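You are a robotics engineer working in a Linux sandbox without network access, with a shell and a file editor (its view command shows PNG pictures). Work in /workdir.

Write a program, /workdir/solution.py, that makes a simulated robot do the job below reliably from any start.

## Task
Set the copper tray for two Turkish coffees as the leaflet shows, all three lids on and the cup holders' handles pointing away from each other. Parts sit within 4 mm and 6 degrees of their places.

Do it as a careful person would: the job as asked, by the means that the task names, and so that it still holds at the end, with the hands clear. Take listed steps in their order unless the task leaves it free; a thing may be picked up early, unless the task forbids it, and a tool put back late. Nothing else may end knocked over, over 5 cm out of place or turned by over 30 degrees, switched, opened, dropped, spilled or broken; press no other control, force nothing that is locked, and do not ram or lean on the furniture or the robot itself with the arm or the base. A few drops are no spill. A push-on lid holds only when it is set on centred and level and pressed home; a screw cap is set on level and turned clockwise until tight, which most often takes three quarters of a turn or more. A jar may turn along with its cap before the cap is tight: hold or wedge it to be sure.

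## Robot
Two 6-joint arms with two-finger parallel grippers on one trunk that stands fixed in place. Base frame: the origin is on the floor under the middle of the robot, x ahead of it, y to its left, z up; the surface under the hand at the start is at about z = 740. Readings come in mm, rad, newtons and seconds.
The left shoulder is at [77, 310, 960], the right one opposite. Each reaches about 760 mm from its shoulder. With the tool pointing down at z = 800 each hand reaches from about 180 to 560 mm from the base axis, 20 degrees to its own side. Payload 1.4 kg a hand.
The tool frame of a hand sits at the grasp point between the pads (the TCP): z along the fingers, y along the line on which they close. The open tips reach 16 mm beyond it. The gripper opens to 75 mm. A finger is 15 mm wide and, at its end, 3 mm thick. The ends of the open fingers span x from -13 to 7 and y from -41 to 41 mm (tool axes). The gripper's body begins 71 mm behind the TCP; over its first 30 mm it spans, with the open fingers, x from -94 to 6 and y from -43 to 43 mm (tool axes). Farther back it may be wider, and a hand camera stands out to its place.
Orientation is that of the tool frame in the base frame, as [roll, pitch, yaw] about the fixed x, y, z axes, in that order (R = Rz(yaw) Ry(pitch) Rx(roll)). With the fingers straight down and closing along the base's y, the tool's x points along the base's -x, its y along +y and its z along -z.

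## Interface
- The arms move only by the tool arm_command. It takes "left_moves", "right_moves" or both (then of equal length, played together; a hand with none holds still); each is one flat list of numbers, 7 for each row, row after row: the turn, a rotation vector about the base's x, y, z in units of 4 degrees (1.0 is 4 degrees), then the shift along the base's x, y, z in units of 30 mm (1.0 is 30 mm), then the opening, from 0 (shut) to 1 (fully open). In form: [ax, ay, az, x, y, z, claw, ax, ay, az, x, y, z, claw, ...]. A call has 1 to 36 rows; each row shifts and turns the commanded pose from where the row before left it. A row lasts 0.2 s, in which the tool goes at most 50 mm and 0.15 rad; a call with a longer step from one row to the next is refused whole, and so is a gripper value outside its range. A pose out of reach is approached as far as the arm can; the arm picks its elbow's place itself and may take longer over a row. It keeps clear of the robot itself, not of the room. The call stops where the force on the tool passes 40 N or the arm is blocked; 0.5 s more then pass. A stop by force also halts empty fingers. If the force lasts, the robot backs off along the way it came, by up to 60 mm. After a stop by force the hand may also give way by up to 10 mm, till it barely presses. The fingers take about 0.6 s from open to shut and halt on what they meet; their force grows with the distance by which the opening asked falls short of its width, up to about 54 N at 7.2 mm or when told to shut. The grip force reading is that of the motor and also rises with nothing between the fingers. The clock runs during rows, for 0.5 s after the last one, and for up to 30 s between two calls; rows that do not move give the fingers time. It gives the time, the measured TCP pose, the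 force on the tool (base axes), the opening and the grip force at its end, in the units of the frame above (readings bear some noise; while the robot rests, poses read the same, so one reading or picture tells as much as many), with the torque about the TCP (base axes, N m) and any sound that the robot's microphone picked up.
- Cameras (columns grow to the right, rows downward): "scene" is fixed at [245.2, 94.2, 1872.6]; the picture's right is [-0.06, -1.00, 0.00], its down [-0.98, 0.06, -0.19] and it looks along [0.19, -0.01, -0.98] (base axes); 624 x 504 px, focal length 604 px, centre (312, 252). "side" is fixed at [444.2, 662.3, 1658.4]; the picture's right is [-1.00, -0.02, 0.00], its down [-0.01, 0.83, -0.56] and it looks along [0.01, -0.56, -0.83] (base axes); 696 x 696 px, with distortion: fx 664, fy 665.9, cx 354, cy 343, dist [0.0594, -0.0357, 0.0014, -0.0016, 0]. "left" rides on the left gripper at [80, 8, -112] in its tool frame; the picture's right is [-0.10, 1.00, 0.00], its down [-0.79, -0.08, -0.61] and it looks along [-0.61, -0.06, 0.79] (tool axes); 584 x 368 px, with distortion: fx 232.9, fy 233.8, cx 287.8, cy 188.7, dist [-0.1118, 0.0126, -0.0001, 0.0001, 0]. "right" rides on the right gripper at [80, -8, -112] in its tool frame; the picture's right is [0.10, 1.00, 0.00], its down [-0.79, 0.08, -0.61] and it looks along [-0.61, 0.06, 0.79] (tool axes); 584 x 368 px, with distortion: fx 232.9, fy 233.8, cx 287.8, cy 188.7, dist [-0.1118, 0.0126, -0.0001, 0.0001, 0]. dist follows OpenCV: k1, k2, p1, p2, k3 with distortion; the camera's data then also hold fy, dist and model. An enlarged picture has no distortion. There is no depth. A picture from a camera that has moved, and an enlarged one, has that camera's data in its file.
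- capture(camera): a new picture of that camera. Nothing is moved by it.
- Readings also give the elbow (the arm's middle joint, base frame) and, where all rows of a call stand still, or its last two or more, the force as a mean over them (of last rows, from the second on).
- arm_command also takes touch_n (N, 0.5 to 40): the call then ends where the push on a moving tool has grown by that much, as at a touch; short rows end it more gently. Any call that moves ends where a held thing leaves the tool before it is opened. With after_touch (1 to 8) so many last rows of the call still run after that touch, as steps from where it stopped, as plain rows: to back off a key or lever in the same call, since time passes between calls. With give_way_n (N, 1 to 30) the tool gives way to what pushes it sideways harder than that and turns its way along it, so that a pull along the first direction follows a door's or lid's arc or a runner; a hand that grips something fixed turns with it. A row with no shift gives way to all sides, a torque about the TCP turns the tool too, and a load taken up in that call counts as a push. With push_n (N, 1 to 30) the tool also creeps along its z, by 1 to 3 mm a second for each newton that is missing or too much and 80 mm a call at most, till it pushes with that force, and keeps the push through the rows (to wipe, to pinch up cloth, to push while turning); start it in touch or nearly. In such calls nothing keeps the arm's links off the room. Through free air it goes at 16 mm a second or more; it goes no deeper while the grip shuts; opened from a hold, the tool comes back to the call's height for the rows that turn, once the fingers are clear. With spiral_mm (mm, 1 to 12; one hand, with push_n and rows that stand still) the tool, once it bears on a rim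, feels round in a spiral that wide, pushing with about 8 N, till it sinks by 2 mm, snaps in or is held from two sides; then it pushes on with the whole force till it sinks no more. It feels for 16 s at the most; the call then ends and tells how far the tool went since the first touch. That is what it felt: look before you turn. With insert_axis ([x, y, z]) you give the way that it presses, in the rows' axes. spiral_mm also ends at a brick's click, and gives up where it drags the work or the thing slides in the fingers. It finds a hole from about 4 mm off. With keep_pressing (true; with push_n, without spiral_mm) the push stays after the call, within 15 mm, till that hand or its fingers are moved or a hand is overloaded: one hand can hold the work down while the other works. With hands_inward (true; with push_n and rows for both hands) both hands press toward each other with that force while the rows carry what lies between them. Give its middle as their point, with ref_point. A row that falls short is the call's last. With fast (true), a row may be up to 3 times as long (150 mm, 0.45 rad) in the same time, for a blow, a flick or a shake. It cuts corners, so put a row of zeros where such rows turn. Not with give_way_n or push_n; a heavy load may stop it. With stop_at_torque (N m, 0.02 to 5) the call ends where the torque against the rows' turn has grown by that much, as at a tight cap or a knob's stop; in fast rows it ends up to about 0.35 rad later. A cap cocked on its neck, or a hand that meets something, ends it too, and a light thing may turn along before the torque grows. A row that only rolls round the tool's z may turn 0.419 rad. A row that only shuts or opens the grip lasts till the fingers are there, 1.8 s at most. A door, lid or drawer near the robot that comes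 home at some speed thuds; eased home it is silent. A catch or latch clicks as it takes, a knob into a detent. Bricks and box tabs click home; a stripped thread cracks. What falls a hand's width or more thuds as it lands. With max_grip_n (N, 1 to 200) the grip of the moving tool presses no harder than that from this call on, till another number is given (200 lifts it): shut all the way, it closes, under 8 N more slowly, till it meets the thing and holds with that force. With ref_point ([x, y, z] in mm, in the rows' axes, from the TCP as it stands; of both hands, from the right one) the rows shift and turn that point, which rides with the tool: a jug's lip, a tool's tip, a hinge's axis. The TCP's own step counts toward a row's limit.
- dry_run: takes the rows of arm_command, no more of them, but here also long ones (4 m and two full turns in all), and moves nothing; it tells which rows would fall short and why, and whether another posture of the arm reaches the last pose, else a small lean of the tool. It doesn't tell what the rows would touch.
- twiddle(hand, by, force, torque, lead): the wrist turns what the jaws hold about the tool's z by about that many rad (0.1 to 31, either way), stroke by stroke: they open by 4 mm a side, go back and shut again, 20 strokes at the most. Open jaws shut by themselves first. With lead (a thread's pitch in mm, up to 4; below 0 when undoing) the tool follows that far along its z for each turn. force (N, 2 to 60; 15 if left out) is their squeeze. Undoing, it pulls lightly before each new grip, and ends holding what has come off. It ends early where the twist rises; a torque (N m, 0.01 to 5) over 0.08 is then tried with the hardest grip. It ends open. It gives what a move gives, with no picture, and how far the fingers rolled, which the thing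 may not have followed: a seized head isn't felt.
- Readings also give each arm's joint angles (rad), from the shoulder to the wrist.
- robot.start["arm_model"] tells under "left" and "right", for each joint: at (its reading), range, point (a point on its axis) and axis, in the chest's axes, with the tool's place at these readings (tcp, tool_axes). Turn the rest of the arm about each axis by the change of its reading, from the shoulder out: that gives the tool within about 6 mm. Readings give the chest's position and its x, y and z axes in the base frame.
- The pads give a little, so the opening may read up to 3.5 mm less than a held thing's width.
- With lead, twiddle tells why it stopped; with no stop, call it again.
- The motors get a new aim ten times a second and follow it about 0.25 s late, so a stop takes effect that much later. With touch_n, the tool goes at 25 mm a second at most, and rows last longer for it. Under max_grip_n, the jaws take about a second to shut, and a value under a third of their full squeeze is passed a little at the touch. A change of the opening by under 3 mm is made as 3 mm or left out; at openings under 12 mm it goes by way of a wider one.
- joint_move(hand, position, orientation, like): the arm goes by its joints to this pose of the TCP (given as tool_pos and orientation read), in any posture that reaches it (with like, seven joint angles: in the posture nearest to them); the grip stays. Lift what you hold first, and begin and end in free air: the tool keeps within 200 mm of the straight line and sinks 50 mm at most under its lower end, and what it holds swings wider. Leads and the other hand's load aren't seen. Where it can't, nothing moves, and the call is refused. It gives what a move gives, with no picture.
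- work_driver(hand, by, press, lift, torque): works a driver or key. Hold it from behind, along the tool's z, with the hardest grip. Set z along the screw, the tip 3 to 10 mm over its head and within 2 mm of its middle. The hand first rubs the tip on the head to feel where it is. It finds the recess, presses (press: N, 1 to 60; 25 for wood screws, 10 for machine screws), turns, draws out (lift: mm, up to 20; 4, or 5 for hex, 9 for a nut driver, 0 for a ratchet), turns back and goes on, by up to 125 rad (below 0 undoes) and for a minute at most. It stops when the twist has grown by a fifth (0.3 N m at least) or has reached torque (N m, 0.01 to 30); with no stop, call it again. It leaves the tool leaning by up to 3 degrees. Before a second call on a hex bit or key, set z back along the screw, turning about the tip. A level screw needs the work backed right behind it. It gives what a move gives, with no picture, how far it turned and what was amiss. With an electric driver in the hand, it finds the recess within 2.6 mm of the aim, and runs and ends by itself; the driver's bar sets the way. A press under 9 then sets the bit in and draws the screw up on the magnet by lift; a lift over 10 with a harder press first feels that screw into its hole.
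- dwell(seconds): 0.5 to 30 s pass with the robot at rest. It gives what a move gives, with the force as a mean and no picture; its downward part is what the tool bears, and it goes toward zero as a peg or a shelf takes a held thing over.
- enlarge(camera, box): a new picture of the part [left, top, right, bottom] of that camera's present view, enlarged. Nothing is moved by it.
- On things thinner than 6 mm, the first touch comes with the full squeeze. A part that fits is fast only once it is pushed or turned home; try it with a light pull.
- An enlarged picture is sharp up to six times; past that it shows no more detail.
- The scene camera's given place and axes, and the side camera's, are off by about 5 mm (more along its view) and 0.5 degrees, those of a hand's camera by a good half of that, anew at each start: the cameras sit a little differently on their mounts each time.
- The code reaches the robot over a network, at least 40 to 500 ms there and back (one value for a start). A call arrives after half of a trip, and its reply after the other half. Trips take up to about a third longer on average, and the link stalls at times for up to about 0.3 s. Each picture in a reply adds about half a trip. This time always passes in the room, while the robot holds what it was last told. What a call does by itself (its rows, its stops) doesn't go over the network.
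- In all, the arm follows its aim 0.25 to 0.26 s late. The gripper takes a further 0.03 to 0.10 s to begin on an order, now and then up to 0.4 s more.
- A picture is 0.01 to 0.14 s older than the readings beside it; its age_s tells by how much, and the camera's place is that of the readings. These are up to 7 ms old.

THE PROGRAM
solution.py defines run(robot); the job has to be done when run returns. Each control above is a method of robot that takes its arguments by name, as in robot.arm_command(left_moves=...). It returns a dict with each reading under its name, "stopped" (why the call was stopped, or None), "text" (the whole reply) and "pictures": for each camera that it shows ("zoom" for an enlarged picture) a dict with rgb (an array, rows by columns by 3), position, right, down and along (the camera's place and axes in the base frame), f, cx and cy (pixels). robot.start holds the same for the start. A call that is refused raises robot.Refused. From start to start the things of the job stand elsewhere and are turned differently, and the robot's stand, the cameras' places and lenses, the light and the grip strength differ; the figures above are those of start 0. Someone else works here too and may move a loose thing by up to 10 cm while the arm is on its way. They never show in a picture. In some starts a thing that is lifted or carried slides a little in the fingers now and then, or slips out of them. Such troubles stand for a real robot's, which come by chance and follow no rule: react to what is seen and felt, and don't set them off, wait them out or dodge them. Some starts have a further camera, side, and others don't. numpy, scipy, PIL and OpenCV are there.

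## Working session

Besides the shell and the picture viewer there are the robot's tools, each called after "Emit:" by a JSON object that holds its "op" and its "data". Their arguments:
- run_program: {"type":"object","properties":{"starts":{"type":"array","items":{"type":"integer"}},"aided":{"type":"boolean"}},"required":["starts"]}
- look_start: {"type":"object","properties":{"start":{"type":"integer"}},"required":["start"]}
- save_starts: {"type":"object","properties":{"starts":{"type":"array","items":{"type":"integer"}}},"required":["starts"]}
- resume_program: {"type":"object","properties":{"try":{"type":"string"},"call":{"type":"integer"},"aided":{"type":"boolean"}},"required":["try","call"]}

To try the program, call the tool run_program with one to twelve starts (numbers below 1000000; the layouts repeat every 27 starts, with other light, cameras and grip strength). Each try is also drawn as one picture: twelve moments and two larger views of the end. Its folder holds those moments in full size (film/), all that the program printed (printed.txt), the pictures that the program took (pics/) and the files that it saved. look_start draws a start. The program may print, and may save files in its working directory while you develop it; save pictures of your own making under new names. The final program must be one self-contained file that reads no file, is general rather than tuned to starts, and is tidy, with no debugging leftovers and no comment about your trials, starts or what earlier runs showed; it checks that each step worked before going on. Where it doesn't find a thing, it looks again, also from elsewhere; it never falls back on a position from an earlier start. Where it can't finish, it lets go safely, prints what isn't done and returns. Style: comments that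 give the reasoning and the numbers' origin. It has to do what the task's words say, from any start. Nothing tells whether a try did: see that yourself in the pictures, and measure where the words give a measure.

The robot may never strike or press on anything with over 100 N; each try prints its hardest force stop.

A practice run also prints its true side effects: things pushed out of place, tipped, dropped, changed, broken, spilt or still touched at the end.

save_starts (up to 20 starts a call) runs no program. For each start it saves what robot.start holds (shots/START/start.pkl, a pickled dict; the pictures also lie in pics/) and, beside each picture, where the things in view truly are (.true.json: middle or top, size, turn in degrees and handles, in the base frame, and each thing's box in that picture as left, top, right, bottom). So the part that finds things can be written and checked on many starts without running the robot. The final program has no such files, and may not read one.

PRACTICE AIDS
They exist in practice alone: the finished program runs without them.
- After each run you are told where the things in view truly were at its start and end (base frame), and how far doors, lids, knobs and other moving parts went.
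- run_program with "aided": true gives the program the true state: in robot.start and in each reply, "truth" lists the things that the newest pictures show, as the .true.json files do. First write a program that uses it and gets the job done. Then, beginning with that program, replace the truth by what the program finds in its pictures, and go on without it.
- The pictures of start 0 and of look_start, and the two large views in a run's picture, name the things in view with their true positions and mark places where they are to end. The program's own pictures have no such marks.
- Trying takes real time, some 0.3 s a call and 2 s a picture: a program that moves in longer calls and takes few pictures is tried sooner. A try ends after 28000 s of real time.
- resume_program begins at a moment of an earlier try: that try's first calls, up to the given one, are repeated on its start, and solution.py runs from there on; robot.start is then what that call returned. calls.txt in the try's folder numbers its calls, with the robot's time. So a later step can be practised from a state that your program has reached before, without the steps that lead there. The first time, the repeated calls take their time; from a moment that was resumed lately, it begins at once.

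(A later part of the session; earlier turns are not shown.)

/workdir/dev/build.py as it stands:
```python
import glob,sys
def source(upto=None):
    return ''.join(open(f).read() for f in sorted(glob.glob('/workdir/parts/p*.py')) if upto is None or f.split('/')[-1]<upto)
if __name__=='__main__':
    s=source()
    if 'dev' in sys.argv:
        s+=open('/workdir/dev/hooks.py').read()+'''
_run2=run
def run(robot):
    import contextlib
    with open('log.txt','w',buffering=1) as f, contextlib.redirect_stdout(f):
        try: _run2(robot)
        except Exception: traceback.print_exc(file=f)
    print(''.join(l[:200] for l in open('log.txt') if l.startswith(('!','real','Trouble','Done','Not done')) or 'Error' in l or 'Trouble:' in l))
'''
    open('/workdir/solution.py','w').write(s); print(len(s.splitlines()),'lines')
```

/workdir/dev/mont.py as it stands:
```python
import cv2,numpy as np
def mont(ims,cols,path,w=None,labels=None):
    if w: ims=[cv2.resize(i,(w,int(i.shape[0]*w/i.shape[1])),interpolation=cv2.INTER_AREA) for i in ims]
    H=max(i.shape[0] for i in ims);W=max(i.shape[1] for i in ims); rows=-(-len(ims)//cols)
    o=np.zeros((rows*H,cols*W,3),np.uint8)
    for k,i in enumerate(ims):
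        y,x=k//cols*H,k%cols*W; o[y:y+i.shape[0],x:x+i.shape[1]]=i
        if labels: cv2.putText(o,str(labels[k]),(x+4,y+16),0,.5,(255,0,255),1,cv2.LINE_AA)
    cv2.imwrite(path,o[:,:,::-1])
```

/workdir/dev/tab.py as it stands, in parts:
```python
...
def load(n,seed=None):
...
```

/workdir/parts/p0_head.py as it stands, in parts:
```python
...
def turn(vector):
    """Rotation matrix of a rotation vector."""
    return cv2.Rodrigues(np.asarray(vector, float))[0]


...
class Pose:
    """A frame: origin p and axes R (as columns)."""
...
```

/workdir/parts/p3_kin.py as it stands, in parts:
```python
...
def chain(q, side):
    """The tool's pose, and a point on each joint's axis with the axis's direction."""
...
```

```bash
cd /workdir/dev && python -c "import matplotlib" ; cat plot.py | head -30; cat > t27.py <<'E'
from core import *
np.set_printoptions(precision=1,suppress=True,linewidth=200)
for st in (1,9):
    L=pickle.load(open(f'/workdir/runs/030_start{st}/exp.pkl','rb'))
    print('start',st)
    for e in L[:19]: print(e['tag'],e['t'],'aim-q',(e['aim']-e['q'])*1e3,'q-j',(e['q']-e['j'])*1e3)
    for j in (1,2,3):
        E=[e for e in L if e['tag']==f'tri{j}']; P=E[0]['aim']
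        print('tri',j,' '.join(f"{(e['aim'][j]-P[j])*1e3:.0f}:{(e['q'][j]-P[j])*1e3:.0f}" for e in E))
        for k in (1,2,3):
            if k!=j: print('   other',k,' '.join(f"{(e['q'][k]-P[k])*1e3:.0f}" for e in E))
E
python t27.py
```

```text
import cv2,numpy as np
COL=[(220,0,0),(0,150,0),(0,0,220),(200,120,0),(150,0,150),(0,150,150)]
def plot(series,title='',w=300,h=220,xr=None,yr=None):
    im=np.full((h,w,3),255,np.uint8); X=np.concatenate([s[0] for s in series]); Y=np.concatenate([s[1] for s in series])
    x0,x1=xr or (X.min(),X.max()); y0,y1=yr or (Y.min(),Y.max())
    f=lambda x,y:(int(10+(x-x0)/(x1-x0+1e-9)*(w-20)),int(h-10-(y-y0)/(y1-y0+1e-9)*(h-35)))
    cv2.line(im,f(x0,0),f(x1,0),(200,200,200)); cv2.line(im,f(0,y0),f(0,y1),(200,200,200))
    for k,(x,y) in enumerate(series):
        p=[f(a,b) for a,b in zip(x,y)]
        for a,b in zip(p,p[1:]): cv2.line(im,a,b,COL[k%6],1,cv2.LINE_AA)
        for a in p: cv2.circle(im,a,2,COL[k%6],-1)
    cv2.putText(im,f'{title} x{x0:.0f}..{x1:.0f} y{y0:.1f}..{y1:.1f}',(3,13),0,.4,(0,0,0),1,cv2.LINE_AA); return im
start 1
in 4.8 aim-q [ -1.2  17.5 -16.5 -10.9   2.4   0.9] q-j [-0.8  0.5 -0.5  0.9 -1.4 -0.9]
dw 6.4 aim-q [ -3.2  19.4 -18.5  -7.8   1.3   0.9] q-j [-0.8 -1.4  3.5 -2.2 -0.3 -0.9]
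dw 8.0 aim-q [ -3.2  18.7 -17.   -8.7   1.2   0.9] q-j [-0.8 -0.7  2.  -1.3 -0.2 -0.9]
big 10.1 aim-q [ -1.7 -15.2   6.   -9.8   0.3   0.2] q-j [ 1.7  1.2 -1.   0.8  0.7 -0.2]
dw 11.7 aim-q [ -1.4 -14.8   3.7  -7.9   0.5   0.5] q-j [ 1.4 -1.2  1.3 -1.1  0.5 -0.5]
dw 13.3 aim-q [ -1.3 -14.1   3.   -7.9   0.5   0.5] q-j [ 1.3  0.1  2.  -1.1  0.5 -0.5]
dw 14.9 aim-q [ -1.3 -14.1   3.   -7.9   0.5   0.5] q-j [ 1.3  0.1  2.  -1.1  0.5 -0.5]
big 16.9 aim-q [-1.1 11.  -6.9 -0.   2.   1.2] q-j [ 1.1  1.  -3.1  2.  -1.  -1.2]
dw 18.5 aim-q [ -1.2  12.6 -10.1   3.6   1.9   1.2] q-j [ 1.2 -0.6  2.1 -1.6 -0.9 -1.2]
dw 20.2 aim-q [-1.2 12.6 -9.7  3.2  1.9  1.2] q-j [ 1.2 -0.6  1.7 -1.2 -0.9 -1.2]
dw 21.8 aim-q [-1.2 11.9 -8.4  2.6  1.9  1.1] q-j [ 1.2 -0.9  0.4 -0.6 -0.9 -1.1]
big 23.9 aim-q [ -2.4 -18.3  19.2 -15.8  -0.2  -0.3] q-j [ 0.4 -0.7 -0.2 -0.2  1.2  0.3]
dw 25.4 aim-q [ -1.8 -19.2  17.1 -14.9   0.2   0.2] q-j [-0.2  0.2 -1.1 -1.1  0.8 -0.2]
dw 27.1 aim-q [ -1.8 -18.5  16.  -14.4   0.2   0.2] q-j [-0.2 -0.5 -0.  -1.6  0.8 -0.2]
dw 28.7 aim-q [ -1.8 -18.5  16.  -14.4   0.2   0.2] q-j [-0.2  0.5 -0.  -1.6  0.8 -0.2]
big 30.7 aim-q [-1.   3.4  3.8 -1.1  2.   1.4] q-j [-1.   0.6  0.2  0.1 -1.  -1.4]
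dw 32.3 aim-q [-0.8  2.9  5.  -1.8  2.1  1.5] q-j [-1.2  1.1 -1.   0.8 -1.1 -1.5]
dw 34.0 aim-q [-0.9  2.1  6.7 -2.7  2.1  1.4] q-j [-1.1  1.9 -2.7  1.7 -1.1 -1.4]
dw 35.5 aim-q [-0.9  3.3  4.2 -0.5  2.   1.4] q-j [-1.1 -1.3  1.8 -0.5 -1.  -1.4]
tri 1 0:23 3:20 6:14 9:16 12:16 15:15 18:18 21:16 24:15 27:17 30:17 33:17 36:22 39:24 42:23 39:29 36:28 33:28 30:29 27:29 24:28 21:26 18:27 15:27 12:25 9:26 6:19 3:18 0:18 -3:18 -6:10 -9:10 -12:9 -15:2 -18:2 -21:2 -24:-8 -27:-8 -30:-12 -33:-12 -36:-14 -39:-25 -42:-27 -39:-27 -36:-25 -33:-26 -30:-25 -27:-24 -24:-25 -21:-25 -18:-24 -15:-26 -12:-24 -9:-23 -6:-23 -3:-11 0:-9
   other 2 -12 -4 6 7 6 7 4 8 9 6 6 7 9 6 8 3 5 -1 -4 -4 -3 -1 -1 -4 -0 -3 -2 -1 -2 -3 -2 -3 -2 -1 -2 -3 2 2 -3 -4 -3 -1 -1 -0 -1 -0 5 5 6 7 5 9 7 8 8 3 2
   other 3 14 6 0 -0 -0 -1 4 -0 -0 -1 -1 -3 -2 1 -3 0 -2 3 3 3 3 4 4 8 4 7 2 0 3 5 2 3 3 -1 -0 4 -1 0 1 2 3 3 3 2 3 3 -1 2 1 1 3 -2 0 -1 -1 4 5
tri 2 0:2 3:6 6:6 9:10 12:12 15:15 18:24 21:27 24:26 27:29 30:32 33:33 36:33 39:39 42:50 39:47 36:47 33:35 30:34 27:29 24:29 21:26 18:19 15:19 12:12 9:8 6:8 3:1 0:1 -3:-0 -6:-3 -9:-4 -12:-14 -15:-18 -18:-21 -21:-27 -24:-27 -27:-34 -30:-35 -33:-36 -36:-37 -39:-40 -42:-37 -39:-39 -36:-35 -33:-28 -30:-26 -27:-24 -24:-25 -21:-24 -18:-22 -15:-20 -12:-16 -9:-4 -6:-4 -3:1 0:5
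   other 1 -9 -10 -10 -10 -9 -10 -11 -12 -10 -9 -11 -11 -9 -10 -11 -10 -10 -8 -8 -7 -6 -7 -4 -7 -5 -5 -4 -4 -5 -4 -4 -3 -2 -3 -2 -2 -2 -2 -2 -1 -1 0 -1 0 -2 -2 -2 -2 -2 -3 -3 -4 -3 -3 -1 -4 -4
   other 3 5 1 0 -2 1 -0 -1 -4 -4 1 -2 -2 1 -0 -5 -2 -1 4 5 4 4 3 6 3 7 3 3 5 5 5 -0 -0 5 5 7 9 8 9 10 5 5 7 3 3 -0 -2 -4 3 4 3 3 2 2 -2 1 -2 3
tri 3 0:4 3:4 6:4 9:4 12:14 15:14 18:19 21:19 24:19 27:21 30:23 33:23 36:23 39:41 42:41 39:41 36:41 33:33 30:31 27:32 24:32 21:32 18:24 15:24 12:25 9:20 6:20 3:13 0:13 -3:3 -6:4 -9:4 -12:-3 -15:-3 -18:-3 -21:-12 -24:-12 -27:-18 -30:-18 -33:-30 -36:-31 -39:-36 -42:-38 -39:-38 -36:-31 -33:-31 -30:-32 -27:-32 -24:-26 -21:-26 -18:-26 -15:-28 -12:-14 -9:-14 -6:-9 -3:-13 0:-6
   other 1 -3 -3 -3 -3 -2 -2 -1 -1 -1 -3 -2 -2 -3 -1 -1 -1 -1 -1 -2 -2 -2 -2 -1 -1 -0 -1 -0 -1 -0 -2 -2 -1 -1 -0 0 -3 -3 -2 -2 -2 -2 -2 -2 -2 -1 -1 -2 -2 0 0 -0 -2 -0 -0 -0 -3 0
   other 2 4 4 4 4 2 2 1 1 1 4 3 3 3 0 0 0 -1 0 2 0 -5 -5 -6 -6 -7 -7 -7 -7 -8 -5 -5 -7 -8 -8 -9 -4 -4 -4 -4 -2 -1 -3 -1 -1 2 2 3 4 -1 -0 0 4 2 2 2 6 1
start 9
in 4.8 aim-q [  2.8   7.6  -1.5 -19.7  -3.1 -11.6] q-j [ 0.2  0.4 -1.5  0.7  1.1  1.6]
dw 6.7 aim-q [  2.5   9.2  -4.3 -16.6  -2.8 -10.9] q-j [ 0.5 -1.2  1.3 -0.4  0.8 -1.1]
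dw 8.6 aim-q [  2.3   8.2  -2.3 -17.7  -2.9 -11.1] q-j [ 0.7 -0.2 -0.7  0.7  0.9  1.1]
big 11.0 aim-q [  2.5 -19.   17.1 -14.9  -2.3  -7.7] q-j [ 0.5  1.  -1.1  0.9  0.3  0.7]
dw 12.9 aim-q [  2.4 -18.6  16.1 -14.2  -2.3  -7.8] q-j [ 0.6  0.6 -0.1  0.2  0.3  0.8]
dw 14.8 aim-q [  2.6 -18.3  15.5 -14.   -1.1  -6.1] q-j [-1.6  0.3 -1.5  0.  -0.9 -0.9]
dw 16.8 aim-q [  2.3 -18.1  15.3 -13.9  -1.3  -6.3] q-j [-1.3  0.1 -1.3 -0.1 -0.7 -0.7]
big 19.1 aim-q [ 1.5 12.6 -5.9  2.4 -3.9 -7.9] q-j [-0.5 -0.6 -2.1 -0.4  1.9  0.9]
dw 21.1 aim-q [ 1.5 11.8 -4.1  1.5 -3.2 -7.1] q-j [-0.5  0.2 -1.9  0.5  1.2  0.1]
dw 23.0 aim-q [ 1.4 11.5 -3.6  1.3 -3.3 -7.2] q-j [-0.4  0.5 -2.4  0.7  1.3  0.2]
dw 24.9 aim-q [ 1.3 10.8 -1.9  0.3 -3.4 -7.2] q-j [-0.3  1.2 -4.1  1.7  1.4  0.2]
big 27.2 aim-q [  2.2 -18.9  15.3 -13.2  -1.3  -6.4] q-j [-1.2  0.9 -1.3  1.2 -0.7 -0.6]
dw 29.2 aim-q [  1.3 -19.8  15.7 -14.7  -2.8  -7.2] q-j [-0.3  0.8 -3.7  2.7  0.8  0.2]
dw 31.1 aim-q [  1.2 -19.4  15.  -14.4  -2.8  -7.3] q-j [-0.2  1.4 -3.   2.4  0.8  0.3]
dw 33.0 aim-q [  1.2 -19.4  15.4 -14.8  -2.8  -7.3] q-j [-0.2  1.4 -3.4  2.8  0.8  0.3]
big 35.4 aim-q [ 1.2 12.6 -9.   4.6 -2.8 -6.5] q-j [-0.2 -1.6  3.  -2.6  0.8 -0.5]
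dw 37.3 aim-q [ 1.2 11.9 -7.3  3.6 -2.8 -6.6] q-j [-0.2 -0.9  1.3 -1.6  0.8 -0.4]
dw 39.2 aim-q [ 1.2 11.8 -6.9  3.2 -2.8 -6.6] q-j [-0.2 -0.8  0.9 -1.2  0.8 -0.4]
dw 41.1 aim-q [ 1.1 11.1 -5.6  2.7 -2.9 -6.6] q-j [-0.1 -0.1  0.6 -0.7  0.9 -0.4]
tri 1 0:23 3:22 6:20 9:21 12:19 15:19 18:18 21:19 24:19 27:20 30:19 33:21 36:22 39:24 42:24 39:26 36:27 33:25 30:27 27:26 24:26 21:25 18:25 15:25 12:24 9:24 6:24 3:21 0:21 -3:22 -6:12 -9:12 -12:11 -15:3 -18:1 -21:-1 -24:-6 -27:-6 -30:-12 -33:-12 -36:-17 -39:-22 -42:-28 -39:-27 -36:-28 -33:-28 -30:-28 -27:-28 -24:-28 -21:-28 -18:-29 -15:-29 -12:-27 -9:-24 -6:-20 -3:-21 0:-11
   other 2 -13 -10 -4 -4 -0 -0 2 2 1 1 4 -1 -0 0 1 -0 -1 3 2 3 1 2 2 1 3 -0 -1 0 -0 -2 0 -0 -1 -2 -4 -6 -1 -2 -5 -5 -2 -1 -3 0 1 1 1 7 6 7 9 9 7 10 8 10 6
   other 3 14 9 2 4 0 0 -1 -1 -1 -0 -3 0 -0 1 1 2 4 -6 -2 -1 2 -3 -3 1 -1 -2 -0 1 1 5 -0 0 3 -3 -1 2 -2 -1 1 2 -1 -2 0 -1 -1 5 2 -3 -3 -4 -5 -5 -4 -2 -2 -3 -1
tri 2 0:6 3:5 6:10 9:15 12:15 15:14 18:14 21:22 24:27 27:27 30:32 33:43 36:42 39:43 42:47 39:47 36:46 33:45 30:47 27:37 24:36 21:30 18:29 15:19 12:17 9:13 6:11 3:5 0:3 -3:2 -6:-2 -9:-8 -12:-8 -15:-9 -18:-21 -21:-19 -24:-21 -27:-27 -30:-31 -33:-27 -36:-28 -39:-40 -42:-44 -39:-41 -36:-38 -33:-37 -30:-29 -27:-25 -24:-24 -21:-14 -18:-15 -15:-15 -12:-10 -9:-9 -6:-10 -3:-7 0:-7
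   other 1 -11 -11 -12 -11 -11 -9 -9 -10 -9 -9 -10 -10 -10 -10 -9 -9 -9 -8 -10 -9 -9 -9 -8 -8 -8 -7 -7 -8 -7 -8 -8 -7 -8 -8 -6 -6 -6 -7 -4 -7 -6 -5 -3 -5 -4 -5 -6 -5 -5 -6 -5 -6 -5 -5 -4 -4 -2
   other 3 -1 -1 -4 -6 -6 2 2 -4 1 1 -3 -9 -8 -8 -8 -8 -6 -6 -9 -6 -5 -4 -3 -1 1 1 3 3 4 2 4 4 3 3 4 3 3 1 2 -2 -1 4 7 3 0 -1 -4 -4 -5 -5 -4 -5 -4 -5 -5 -5 7
tri 3 0:3 3:3 6:3 9:5 12:10 15:8 18:10 21:14 24:14 27:13 30:24 33:27 36:26 39:25 42:32 39:36 36:35 33:35 30:30 27:30 24:30 21:30 18:29 15:26 12:26 9:5 6:5 3:5 0:5 -3:0 -6:2 -9:-10 -12:-10 -15:-11 -18:-11 -21:-26 -24:-25 -27:-25 -30:-34 -33:-34 -36:-34 -39:-32 -42:-49 -39:-48 -36:-48 -33:-47 -30:-42 -27:-43 -24:-28 -21:-28 -18:-28 -15:-24 -12:-21 -9:-6 -6:-11 -3:-5 0:-4
   other 1 -4 -4 -4 -3 -3 -4 -3 -4 -4 -4 -5 -4 -3 -5 -4 -5 -4 -4 -4 -4 -4 -4 -4 -3 -2 -4 -4 -4 -4 -3 -3 -3 -3 -3 -3 -3 -3 -2 -4 -3 -3 -1 -5 -5 -5 -4 -4 -4 -4 -3 -4 -3 -1 -3 -3 -5 -4
   other 2 -2 -3 -2 -2 1 3 1 1 2 3 5 1 2 9 7 7 7 7 1 2 1 -4 -4 -6 -6 1 2 2 2 0 -1 -2 -1 -0 -1 6 4 4 6 5 5 -0 6 6 7 5 4 5 4 4 4 1 -2 2 5 8 7Traceback (most recent call last):
  File "<string>", line 1, in <module>
    import matplotlib
ModuleNotFoundError: No module named 'matplotlib'
```

```bash
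cd /workdir/dev && cat > t27.py <<'E'
from core import *
np.set_printoptions(precision=1,suppress=True,linewidth=200)
for st in (1,9):
    L=pickle.load(open(f'/workdir/runs/030_start{st}/exp.pkl','rb'))
    print('start',st)
    print(np.array([e['j']*1e3 for e in L[:7]]))
    print('q-j std',np.std([(e['q']-e['j'])*1e3 for e in L],axis=0),'mean',np.mean([(e['q']-e['j'])*1e3 for e in L],axis=0))
    print('FK(j)-p',np.std([chain(e['j'],-1)[0].p-e['p'] for e in L],axis=0),np.mean([chain(e['j'],-1)[0].p-e['p'] for e in L],axis=0))
    for j in (1,2,3):
        E=[e for e in L if e['tag']==f'tri{j}']; P=E[0]['aim']
        print('tri',j,' '.join(f"{(e['aim'][j]-P[j])*1e3:.0f}:{(e['j'][j]-P[j])*1e3:.0f}" for e in E))
        for k in (1,2,3):
            if k!=j: print('   other',k,' '.join(f"{(e['j'][k]-P[k])*1e3:.0f}" for e in E))
    for j in (1,2,3):
      for n in (1,3,8):
        I=[i for i,e in enumerate(L) if e['tag']==f'ramp{j}_{n}']
        print('ramp',j,n,' '.join(f'{a:.0f}:{b:.0f}' for a,b in sorted(((L[i]['aim'][j]-L[i-1]['j'][j])*1e3,(L[i]['aim'][j]-L[i]['j'][j])*1e3) for i in I)))
E
python t27.py
```

```text
start 1
[[ 602.  702. 1117.  710. 1559.   30.]
 [ 604.  702. 1115.  710. 1559.   30.]
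 [ 604.  702. 1115.  710. 1559.   30.]
 [ 600.  698. 1175.  665. 1559.   30.]
 [ 600.  700. 1175.  665. 1559.   30.]
 [ 600.  698. 1175.  665. 1559.   30.]
 [ 600.  698. 1175.  665. 1559.   30.]]
q-j std [0.6 1.  1.7 1.4 0.9 0.8] mean [ 0.   0.1 -0.1  0.1 -0.3 -0.4]
FK(j)-p [0.3 0.3 0.4] [ 0. -0. -0.]
tri 1 0:24 3:22 6:15 9:17 12:17 15:17 18:17 21:15 24:17 27:17 30:17 33:17 36:24 39:24 42:24 39:27 36:27 33:29 30:27 27:27 24:27 21:27 18:27 15:27 12:27 9:25 6:18 3:18 0:18 -3:18 -6:10 -9:10 -12:10 -15:1 -18:1 -21:1 -24:-6 -27:-6 -30:-13 -33:-13 -36:-15 -39:-25 -42:-27 -39:-27 -36:-27 -33:-27 -30:-25 -27:-25 -24:-25 -21:-25 -18:-25 -15:-25 -12:-24 -9:-24 -6:-24 -3:-11 0:-10
   other 2 -11 -7 5 7 7 7 7 8 8 7 7 8 8 8 8 7 5 -4 -2 -2 -2 -2 -2 -4 -4 -4 0 0 -2 -2 0 -2 -2 0 0 -2 -2 -2 0 -2 -2 -2 -2 0 1 1 7 8 8 8 7 8 7 7 8 3 5
   other 3 14 9 0 0 0 0 2 0 2 -2 -2 -4 0 0 -4 -2 -2 5 2 2 3 5 5 9 7 7 0 2 3 5 2 2 3 0 0 3 3 3 0 0 2 3 3 2 2 0 -2 0 0 0 2 0 0 0 0 5 3
tri 2 0:3 3:5 6:5 9:10 12:12 15:15 18:24 21:26 24:26 27:29 30:31 33:31 36:34 39:40 42:48 39:47 36:47 33:34 30:34 27:27 24:27 21:24 18:21 15:17 12:14 9:10 6:10 3:-2 0:0 -3:-2 -6:-2 -9:-4 -12:-14 -15:-18 -18:-20 -21:-27 -24:-28 -27:-34 -30:-35 -33:-34 -36:-35 -39:-37 -42:-35 -39:-37 -36:-35 -33:-28 -30:-23 -27:-25 -24:-25 -21:-25 -18:-25 -15:-25 -12:-18 -9:-4 -6:-2 -3:1 0:3
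   other 1 -10 -10 -10 -10 -10 -10 -11 -10 -10 -10 -10 -10 -10 -10 -10 -10 -10 -8 -8 -6 -6 -6 -4 -6 -4 -6 -4 -3 -3 -3 -4 -3 -3 -3 -3 -1 -1 -3 -1 -3 -1 -1 -3 -1 -3 -3 -3 -3 -1 -3 -3 -3 -3 -3 -3 -3 -3
   other 3 3 2 2 -2 2 0 -4 -4 -4 0 0 0 0 -2 -4 -2 0 3 3 5 3 5 5 5 7 2 2 5 5 5 0 0 5 5 5 9 9 10 10 3 5 5 2 2 0 -4 -5 5 5 3 7 5 3 -2 -2 -2 5
tri 3 0:5 3:5 6:3 9:3 12:12 15:12 18:17 21:17 24:17 27:23 30:23 33:23 36:23 39:40 42:38 39:38 36:40 33:30 30:30 27:31 24:31 21:33 18:24 15:24 12:24 9:19 6:19 3:12 0:12 -3:3 -6:3 -9:5 -12:-5 -15:-5 -18:-4 -21:-9 -24:-9 -27:-18 -30:-18 -33:-28 -36:-28 -39:-35 -42:-37 -39:-37 -36:-32 -33:-32 -30:-32 -27:-32 -24:-28 -21:-28 -18:-28 -15:-28 -12:-16 -9:-16 -6:-11 -3:-11 0:-9
   other 1 -3 -3 -3 -3 -3 -3 -3 -3 -3 -3 -3 -3 -3 -3 -3 -3 -1 -3 -3 -1 -3 -1 -3 -1 -1 -1 -1 -1 -1 -3 -1 -1 -1 -1 -1 -1 -1 -1 -1 -3 -1 -3 -1 -1 -1 -1 -3 -1 -1 -1 -1 -3 -1 -1 -1 -3 -1
   other 2 3 3 3 5 3 3 3 3 3 3 3 3 3 1 3 3 1 5 3 0 -6 -6 -6 -6 -7 -6 -6 -6 -7 -6 -6 -7 -6 -6 -7 -6 -7 -6 -6 -4 -4 -4 -2 -2 3 1 3 3 3 3 3 5 5 5 3 5 5
ramp 1 1 -80:-19 -64:-30 -49:-26 -41:-30 -41:-27 -35:-23 -35:-26 -20:-20 -8:-9 2:2 14:14 18:4 34:9 67:28
ramp 1 3 -70:-32 -41:-29 -38:-24 -36:-18 -33:-27 -14:-14 -13:-13 -10:-12 -5:-5 23:11 30:9 42:5 46:13
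ramp 1 8 -68:-14 -38:-23 -30:-23 -16:-14 -13:-12 -7:-7 -2:0 2:-1 18:8 18:2 35:12 44:16 57:4
ramp 2 1 -83:-12 -45:4 -39:-4 -32:10 -24:7 -12:11 1:1 13:6 17:17 22:13 23:13 41:-7 73:0 78:18
ramp 2 3 -43:5 -24:3 4:18 10:4 13:9 21:0 25:16 25:22 34:25 65:13 68:13 71:15 89:17
ramp 2 8 -48:-1 -48:8 -38:11 -20:1 -17:2 -1:-1 -1:1 7:7 17:15 19:-2 22:10 29:15 41:8
ramp 3 1 -43:-4 -23:-11 -19:-5 -14:-7 -3:-3 1:1 3:7 12:7 14:7 15:4 27:20 34:16 63:10 65:23
ramp 3 3 -57:-1 -40:-7 -35:-10 -34:-6 -22:-1 -11:-11 17:11 20:20 28:13 38:14 39:18 58:16 69:8
ramp 3 8 -68:-5 -61:-14 -46:9 -37:-7 -6:-6 5:3 13:11 15:11 18:15 21:7 41:11 44:23 46:13
start 9
[[ 597.  712. 1103.  719. 1562.   40.]
 [ 597.  712. 1103.  717. 1562.   42.]
 [ 597.  712. 1103.  717. 1562.   40.]
 [ 597.  702. 1164.  670. 1562.   37.]
 [ 597.  702. 1164.  670. 1562.   37.]
 [ 599.  702. 1166.  670. 1562.   37.]
 [ 599.  702. 1166.  670. 1562.   37.]]
q-j std [0.6 1.  1.8 1.5 1.1 0.8] mean [ 0.  -0.1  0.2 -0.2  0.1  0.1]
FK(j)-p [0.3 0.3 0.4] [ 0. -0. -0.]
tri 1 0:22 3:22 6:20 9:20 12:20 15:18 18:20 21:20 24:18 27:20 30:20 33:20 36:20 39:24 42:24 39:25 36:25 33:25 30:27 27:25 24:27 21:25 18:25 15:25 12:25 9:24 6:22 3:20 0:22 -3:20 -6:13 -9:13 -12:11 -15:3 -18:1 -21:-3 -24:-6 -27:-6 -30:-13 -33:-13 -36:-17 -39:-22 -42:-27 -39:-27 -36:-29 -33:-29 -30:-29 -27:-27 -24:-27 -21:-27 -18:-27 -15:-27 -12:-27 -9:-24 -6:-18 -3:-18 0:-11
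   other 2 -11 -11 -2 0 0 0 0 0 1 1 1 1 3 1 3 1 1 1 3 3 1 1 1 0 0 1 1 1 0 0 0 0 0 -4 -2 -4 -2 -4 -2 -2 -2 -2 -2 0 3 1 1 7 7 7 7 7 7 8 7 7 5
   other 3 12 9 2 2 2 0 2 2 -2 -2 -2 -2 -4 0 0 0 2 -4 -4 -2 2 -4 -4 0 2 -2 -2 2 2 3 0 0 2 -2 -2 0 0 0 0 0 0 0 0 -2 -4 5 2 -4 -4 -4 -4 -4 -5 0 0 -2 0
tri 2 0:5 3:5 6:8 9:15 12:15 15:17 18:17 21:22 24:27 27:27 30:31 33:41 36:41 39:41 42:47 39:47 36:47 33:47 30:45 27:36 24:36 21:29 18:29 15:17 12:17 9:14 6:14 3:5 0:5 -3:1 -6:-2 -9:-7 -12:-11 -15:-11 -18:-20 -21:-20 -24:-20 -27:-28 -30:-28 -33:-28 -36:-28 -39:-41 -42:-42 -39:-42 -36:-37 -33:-37 -30:-32 -27:-27 -24:-27 -21:-18 -18:-18 -15:-18 -12:-11 -9:-11 -6:-9 -3:-7 0:-4
   other 1 -11 -11 -11 -11 -11 -10 -11 -11 -10 -10 -10 -10 -10 -10 -10 -10 -10 -10 -10 -10 -8 -8 -8 -8 -8 -8 -8 -8 -8 -8 -8 -8 -8 -6 -6 -6 -6 -6 -6 -6 -6 -4 -4 -4 -4 -4 -4 -4 -4 -4 -4 -4 -4 -4 -4 -4 -4
   other 3 2 2 -2 -5 -7 0 0 -4 2 0 -2 -7 -7 -7 -9 -9 -7 -7 -7 -5 -4 -2 -4 0 0 0 0 3 2 3 3 3 5 5 2 2 2 2 0 0 0 3 5 5 0 0 -2 -2 -2 -2 -2 -2 -4 -4 -4 -4 5
tri 3 0:5 3:5 6:5 9:3 12:10 15:9 18:9 21:14 24:14 27:14 30:26 33:26 36:26 39:26 42:31 39:37 36:37 33:37 30:30 27:30 24:30 21:31 18:31 15:24 12:24 9:7 6:7 3:7 0:7 -3:2 -6:2 -9:-11 -12:-11 -15:-11 -18:-11 -21:-25 -24:-25 -27:-25 -30:-35 -33:-35 -36:-35 -39:-33 -42:-47 -39:-46 -36:-46 -33:-46 -30:-42 -27:-42 -24:-25 -21:-25 -18:-25 -15:-25 -12:-25 -9:-7 -6:-9 -3:-2 0:-2
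   other 1 -4 -4 -4 -4 -4 -4 -4 -4 -4 -4 -4 -4 -4 -4 -4 -4 -4 -4 -4 -4 -4 -4 -3 -3 -3 -3 -3 -3 -3 -3 -3 -3 -3 -3 -3 -3 -3 -3 -3 -3 -3 -3 -4 -3 -3 -3 -3 -3 -3 -3 -3 -3 -3 -3 -3 -3 -3
   other 2 -4 -4 -4 0 1 1 3 1 3 3 3 3 3 8 8 7 5 5 1 1 1 -4 -6 -6 -6 0 0 0 0 0 0 0 0 0 0 5 5 5 5 5 5 3 3 3 3 3 3 3 1 1 1 1 3 3 3 3 3
ramp 1 1 -78:-29 -58:-25 -49:-25 -40:-34 -35:-25 -35:-28 -30:-25 -15:-13 -9:-9 4:4 9:9 31:4 36:20 62:16
ramp 1 3 -65:-25 -48:-15 -41:-22 -37:-28 -22:-20 -15:-14 -13:-11 -7:-7 -7:-9 20:7 21:16 47:12 48:13
ramp 1 8 -68:-19 -33:-24 -32:-23 -9:-9 -6:-6 -4:-5 -0:-0 5:5 20:10 25:15 40:12 42:11 53:10
ramp 2 1 -80:-14 -48:-8 -46:-6 -27:8 -22:-5 -15:0 -4:-4 0:0 12:9 19:7 27:18 48:7 54:-4 85:17
ramp 2 3 -49:-8 -32:1 3:4 11:-6 19:9 21:-3 24:10 24:4 39:20 53:15 59:15 66:24 78:10
ramp 2 8 -63:-11 -56:18 -46:-4 -19:4 -14:6 -12:-10 -9:-0 -6:6 10:10 15:12 22:7 25:1 50:1
ramp 3 1 -36:1 -23:-5 -14:-9 -5:0 -0:7 6:6 10:10 13:9 15:15 20:18 31:20 32:14 61:14 70:28
ramp 3 3 -53:-8 -32:-7 -30:-5 -23:-7 -13:3 -11:-2 18:18 22:11 35:16 35:11 47:17 63:14 75:26
ramp 3 8 -63:-16 -50:4 -46:7 -34:-9 -13:-3 8:8 13:11 14:16 20:15 22:20 42:20 45:20 50:20
```

```bash
cd /workdir/dev && cat > t28.py <<'E'
from core import *
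import itertools
np.set_printoptions(precision=1,suppress=True,linewidth=200)
def rows_of(L):
    out=[None]; v=np.array([0,-.45,1,-.55,0,0]); last=L[0]['aim']
    for e in L[1:]:
        t,a=e['tag'],e['aim']
        if t=='dw': r=[]
        elif t=='big':
            P=L[0]['aim']; r=list(np.linspace(2*P-a,a,6))+[a]
        elif t=='back': r=[a]*3
        elif t.startswith('tri'): r=[a]*2
        else:
            n=int(t.split('_')[1]); r=list(np.linspace(last,a,n+1)[1:])+[a]
        out.append(r); last=a
    return out
def jac(q):
    pose,pts,ax=chain(q,-1); return pose,np.c_[np.cross(ax,pose.p-pts)/1000,ax].T
def ticks(L):
    R=rows_of(L); cur=chain(L[0]['aim'],-1)[0]; T=[]
    for r in R[1:]:
        t=[]
        for q in r:
            p=chain(q,-1)[0]
            if np.linalg.norm(p.p-cur.p)>1e-6:
                h=Pose((p.p+cur.p)/2,turn(cv2.Rodrigues(p.R@cur.R.T)[0].ravel()/2)@cur.R); t+=[h,p]
            cur=p
        T.append(t)
    return T
def targets(L,T,tp,tr,lam,w):
    q=L[0]['aim'].copy(); out=[]; pose,J=jac(q); W=np.array([1,1,1,w,w,w])
    for t in T:
        seq=[q]
        for p in t:
            for it in range(30):
                e=np.r_[(p.p-pose.p)/1000,cv2.Rodrigues(p.R@pose.R.T)[0].ravel()]
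                if np.linalg.norm(e[:3])*1000<tp and np.linalg.norm(e[3:])<tr: break
                A=J*W[:,None]; q=q+A.T@np.linalg.solve(A@A.T+lam**2*np.eye(6),e*W); pose,J=jac(q)
            seq.append(q)
        out.append(np.array(seq))
    return out
def play(L,S):
    meas=np.array([(e['j']+e['q'])/2 for e in L]); leads=np.arange(0,25,1.5)[:,None]*1e-3
    x=np.tile(S[0][0],(len(leads),1)); res=[]
    for k,s in enumerate(S):
        for t in s: x=np.clip(x,t-leads,t+leads)
        res.append(meas[k+1]-x)
    res=np.array(res)[5:]; sd=res.std(axis=0); b=sd.argmin(axis=0)
    return sd.min(axis=0)*1e3,leads[b,0]*1e3,res.mean(axis=0)[b,range(6)]*1e3,res[:,b,range(6)]
if __name__=='__main__':
  L=pickle.load(open(f'/workdir/runs/030_start1/exp.pkl','rb')); T=ticks(L)
  print('exact',*play(L,targets(L,T,.05,.0002,.001,1))[:3])
  for tp,tr,lam,w in itertools.product((1,1.5,2,3),(.01,.02),(.02,.05,.1),(.3,1)):
    r=play(L,targets(L,T,tp,tr,lam,w)); print(tp,tr,lam,w,round(np.linalg.norm(r[0]),1),*r[:3],flush=True)
E
time python t28.py
```

```text
exact [1.6 7.2 8.3 7.5 1.6 1.8] [ 4.5 10.5  3.   3.   7.5  6. ] [-0.3  5.6  1.1 -0.9 -0.9 -0.1]
1 0.01 0.02 0.3 13.3 [1.6 7.  8.2 7.3 1.6 1.8] [ 4.5 10.5  1.5  3.   7.5  6. ] [-0.3  5.7  0.6 -1.  -0.9 -0.1]
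1 0.01 0.02 1 13.4 [1.6 7.  8.2 7.4 1.6 1.8] [ 4.5 10.5  1.5  3.   7.5  6. ] [-0.3  5.7  0.5 -0.9 -0.9 -0.1]
1 0.01 0.05 0.3 12.5 [1.6 6.1 8.  6.8 1.6 1.8] [ 4.5 10.5  0.   3.   6.   6. ] [-0.3  4.9  0.2 -1.1 -0.9 -0.1]
1 0.01 0.05 1 12.9 [1.6 6.5 8.1 7.1 1.6 1.8] [ 4.5 10.5  0.   3.   7.5  6. ] [-0.3  5.2  0.2 -1.1 -0.9 -0.1]
1 0.01 0.1 0.3 12.8 [1.6 5.5 8.7 7.  1.6 1.8] [ 4.5 10.5  0.   4.5  6.   4.5] [-0.3  3.7  0.5 -1.6 -0.9 -0.1]
1 0.01 0.1 1 12.3 [1.6 6.  8.  6.7 1.6 1.8] [ 4.5 10.5  0.   3.   7.5  6. ] [-0.3  4.4  0.4 -1.3 -0.9 -0.1]
1 0.02 0.02 0.3 13.3 [1.6 7.  8.2 7.3 1.6 1.8] [ 4.5 10.5  1.5  3.   7.5  6. ] [-0.3  5.7  0.6 -1.  -0.9 -0.1]
1 0.02 0.02 1 13.4 [1.6 7.  8.2 7.4 1.6 1.8] [ 4.5 10.5  1.5  3.   7.5  6. ] [-0.3  5.7  0.5 -0.9 -0.9 -0.1]
1 0.02 0.05 0.3 12.5 [1.6 6.1 8.  6.8 1.6 1.8] [ 4.5 10.5  0.   3.   6.   6. ] [-0.3  4.9  0.2 -1.1 -0.9 -0.1]
1 0.02 0.05 1 12.9 [1.6 6.5 8.1 7.1 1.6 1.8] [ 4.5 10.5  0.   3.   7.5  6. ] [-0.3  5.2  0.2 -1.1 -0.9 -0.1]
1 0.02 0.1 0.3 12.8 [1.6 5.5 8.7 7.  1.6 1.8] [ 4.5 10.5  0.   4.5  6.   4.5] [-0.3  3.7  0.5 -1.6 -0.9 -0.1]
1 0.02 0.1 1 12.3 [1.6 6.  8.  6.7 1.6 1.8] [ 4.5 10.5  0.   3.   7.5  6. ] [-0.3  4.4  0.5 -1.3 -0.9 -0.1]
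1.5 0.01 0.02 0.3 13.3 [1.6 7.  8.3 7.2 1.6 1.7] [ 4.5 10.5  0.   3.   7.5  6. ] [-0.3  5.7  0.3 -0.9 -0.9 -0.1]
1.5 0.01 0.02 1 13.4 [1.6 7.  8.3 7.3 1.6 1.7] [ 4.5 10.5  1.5  3.   7.5  6. ] [-0.3  5.7  0.5 -0.9 -0.9 -0.1]
1.5 0.01 0.05 0.3 12.4 [1.6 6.  8.  6.7 1.6 1.8] [ 4.5 10.5  0.   3.   6.   6. ] [-0.3  4.8  0.3 -1.1 -0.9 -0.1]
1.5 0.01 0.05 1 12.7 [1.6 6.3 8.  7.  1.6 1.7] [ 4.5 10.5  0.   3.   7.5  6. ] [-0.3  5.1  0.3 -1.  -0.9 -0.1]
1.5 0.01 0.1 0.3 13.0 [1.7 5.3 9.  7.2 1.7 1.8] [ 4.5 12.   0.   3.   6.   4.5] [-0.3  4.   0.6 -1.1 -0.8 -0.1]
1.5 0.01 0.1 1 12.5 [1.7 5.8 8.3 6.7 1.6 1.8] [ 4.5 10.5  0.   3.   6.   6. ] [-0.3  4.3  0.3 -1.3 -0.9 -0. ]
1.5 0.02 0.02 0.3 13.3 [1.6 7.  8.3 7.2 1.6 1.7] [ 4.5 10.5  0.   3.   7.5  6. ] [-0.3  5.7  0.3 -0.9 -0.9 -0.1]
1.5 0.02 0.02 1 13.4 [1.6 7.  8.3 7.3 1.6 1.7] [ 4.5 10.5  0.   3.   7.5  6. ] [-0.3  5.7  0.3 -0.9 -0.9 -0.1]
1.5 0.02 0.05 0.3 12.4 [1.6 6.  8.  6.7 1.6 1.8] [ 4.5 10.5  0.   3.   6.   4.5] [-0.3  4.8  0.3 -1.1 -0.9 -0.1]
1.5 0.02 0.05 1 12.7 [1.6 6.3 8.  7.  1.6 1.8] [ 4.5 10.5  0.   3.   7.5  6. ] [-0.3  5.1  0.3 -1.  -0.9 -0.1]
1.5 0.02 0.1 0.3 13.0 [1.7 5.3 9.  7.2 1.7 1.8] [ 4.5 12.   0.   3.   6.   4.5] [-0.3  4.   0.5 -1.1 -0.8 -0.1]
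1.5 0.02 0.1 1 12.5 [1.7 5.8 8.3 6.7 1.6 1.8] [ 4.5 10.5  0.   3.   6.   6. ] [-0.3  4.3  0.3 -1.3 -0.9 -0.1]
2 0.01 0.02 0.3 13.2 [1.6 6.9 8.2 7.2 1.6 1.8] [ 4.5 10.5  0.   3.   7.5  6. ] [-0.3  5.7  0.2 -0.9 -0.9 -0.1]
2 0.01 0.02 1 13.4 [1.6 6.9 8.3 7.3 1.6 1.8] [ 4.5 10.5  0.   3.   7.5  6. ] [-0.3  5.7  0.2 -0.9 -0.9 -0.1]
2 0.01 0.05 0.3 12.4 [1.6 6.  8.  6.8 1.6 1.8] [ 4.5 10.5  0.   3.   6.   6. ] [-0.3  4.8  0.3 -1.1 -0.9 -0.1]
2 0.01 0.05 1 12.7 [1.6 6.3 7.9 7.  1.6 1.8] [ 4.5 10.5  0.   3.   7.5  6. ] [-0.3  5.2  0.3 -1.  -0.9 -0.1]
2 0.01 0.1 0.3 14.0 [1.7 5.6 9.9 7.7 1.7 1.8] [ 4.5 10.5  0.   3.   6.   4.5] [-0.3  3.4  0.7 -1.2 -0.9 -0.1]
2 0.01 0.1 1 12.7 [1.7 5.5 8.6 6.9 1.6 1.8] [ 4.5 10.5  0.   3.   6.   4.5] [-0.3  3.8  0.5 -1.2 -0.9 -0.1]
2 0.02 0.02 0.3 13.2 [1.6 6.9 8.2 7.2 1.6 1.8] [ 4.5 10.5  0.   3.   7.5  6. ] [-0.3  5.7  0.2 -0.9 -0.9 -0.1]
2 0.02 0.02 1 13.4 [1.6 6.9 8.3 7.3 1.6 1.8] [ 4.5 10.5  0.   3.   7.5  6. ] [-0.3  5.7  0.2 -0.9 -0.9 -0.1]
2 0.02 0.05 0.3 12.5 [1.6 6.  8.  6.8 1.6 1.8] [ 4.5 10.5  0.   3.   6.   4.5] [-0.3  4.8  0.3 -1.1 -0.9 -0.1]
2 0.02 0.05 1 12.7 [1.6 6.3 7.9 7.  1.6 1.8] [ 4.5 10.5  0.   3.   7.5  6. ] [-0.3  5.1  0.3 -1.  -0.9 -0.1]
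2 0.02 0.1 0.3 14.0 [1.7 5.6 9.9 7.7 1.7 1.8] [ 4.5 10.5  0.   3.   6.   4.5] [-0.3  3.4  0.7 -1.3 -0.9 -0.1]
2 0.02 0.1 1 12.7 [1.7 5.5 8.7 6.9 1.6 1.8] [ 4.5 10.5  0.   3.   6.   6. ] [-0.3  3.8  0.5 -1.2 -0.9 -0.1]
3 0.01 0.02 0.3 13.6 [1.6 7.  8.6 7.3 1.7 1.8] [ 4.5 10.5  0.   3.   7.5  6. ] [-0.3  5.7  0.1 -0.9 -0.9 -0.1]
3 0.01 0.02 1 13.6 [1.6 7.  8.6 7.3 1.7 1.8] [ 4.5 10.5  0.   3.   7.5  6. ] [-0.3  5.8  0.1 -0.9 -0.9 -0.1]
3 0.01 0.05 0.3 13.2 [1.6 6.2 8.7 7.  1.7 1.8] [ 4.5 10.5  0.   3.   6.   6. ] [-0.3  4.5  0.4 -1.1 -0.9 -0.1]
3 0.01 0.05 1 12.9 [1.6 6.4 8.3 6.9 1.7 1.8] [ 4.5 10.5  0.   3.   7.5  6. ] [-0.3  4.9  0.4 -1.2 -0.8 -0.1]
3 0.01 0.1 0.3 15.3 [ 1.7  5.9 10.9  8.4  1.7  1.8] [ 3.  10.5  0.   3.   6.   4.5] [-0.3  3.4  0.8 -1.1 -0.9 -0. ]
3 0.01 0.1 1 13.1 [1.7 5.4 9.1 7.1 1.6 1.8] [ 4.5 10.5  0.   3.   6.   4.5] [-0.3  3.7  0.5 -1.  -0.8 -0.1]
3 0.02 0.02 0.3 13.7 [1.6 7.  8.6 7.5 1.7 1.8] [ 4.5 10.5  0.   3.   7.5  6. ] [-0.3  5.7  0.1 -1.  -0.9 -0.1]
3 0.02 0.02 1 13.7 [1.6 7.  8.6 7.5 1.7 1.8] [ 4.5 10.5  0.   3.   7.5  6. ] [-0.3  5.8  0.1 -1.  -0.9 -0.1]
3 0.02 0.05 0.3 13.3 [1.6 6.3 8.7 7.3 1.7 1.8] [ 4.5 10.5  0.   3.   6.   4.5] [-0.3  4.5  0.5 -1.2 -0.9 -0.1]
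3 0.02 0.05 1 13.0 [1.6 6.5 8.3 7.1 1.7 1.8] [ 4.5 10.5  0.   3.   6.   6. ] [-0.3  4.8  0.4 -1.2 -0.9 -0.1]
3 0.02 0.1 0.3 15.6 [ 1.7  5.9 11.   8.7  1.7  1.9] [ 3.  10.5  0.   1.5  4.5  4.5] [-0.3  3.4  0.8 -0.9 -0.9 -0. ]
3 0.02 0.1 1 13.3 [1.7 5.4 9.2 7.3 1.6 1.8] [ 3.  10.5  0.   3.   6.   4.5] [-0.3  3.7  0.7 -1.3 -0.9 -0.1]
real	0m8.931s
user	0m9.032s
sys	0m0.047s
```

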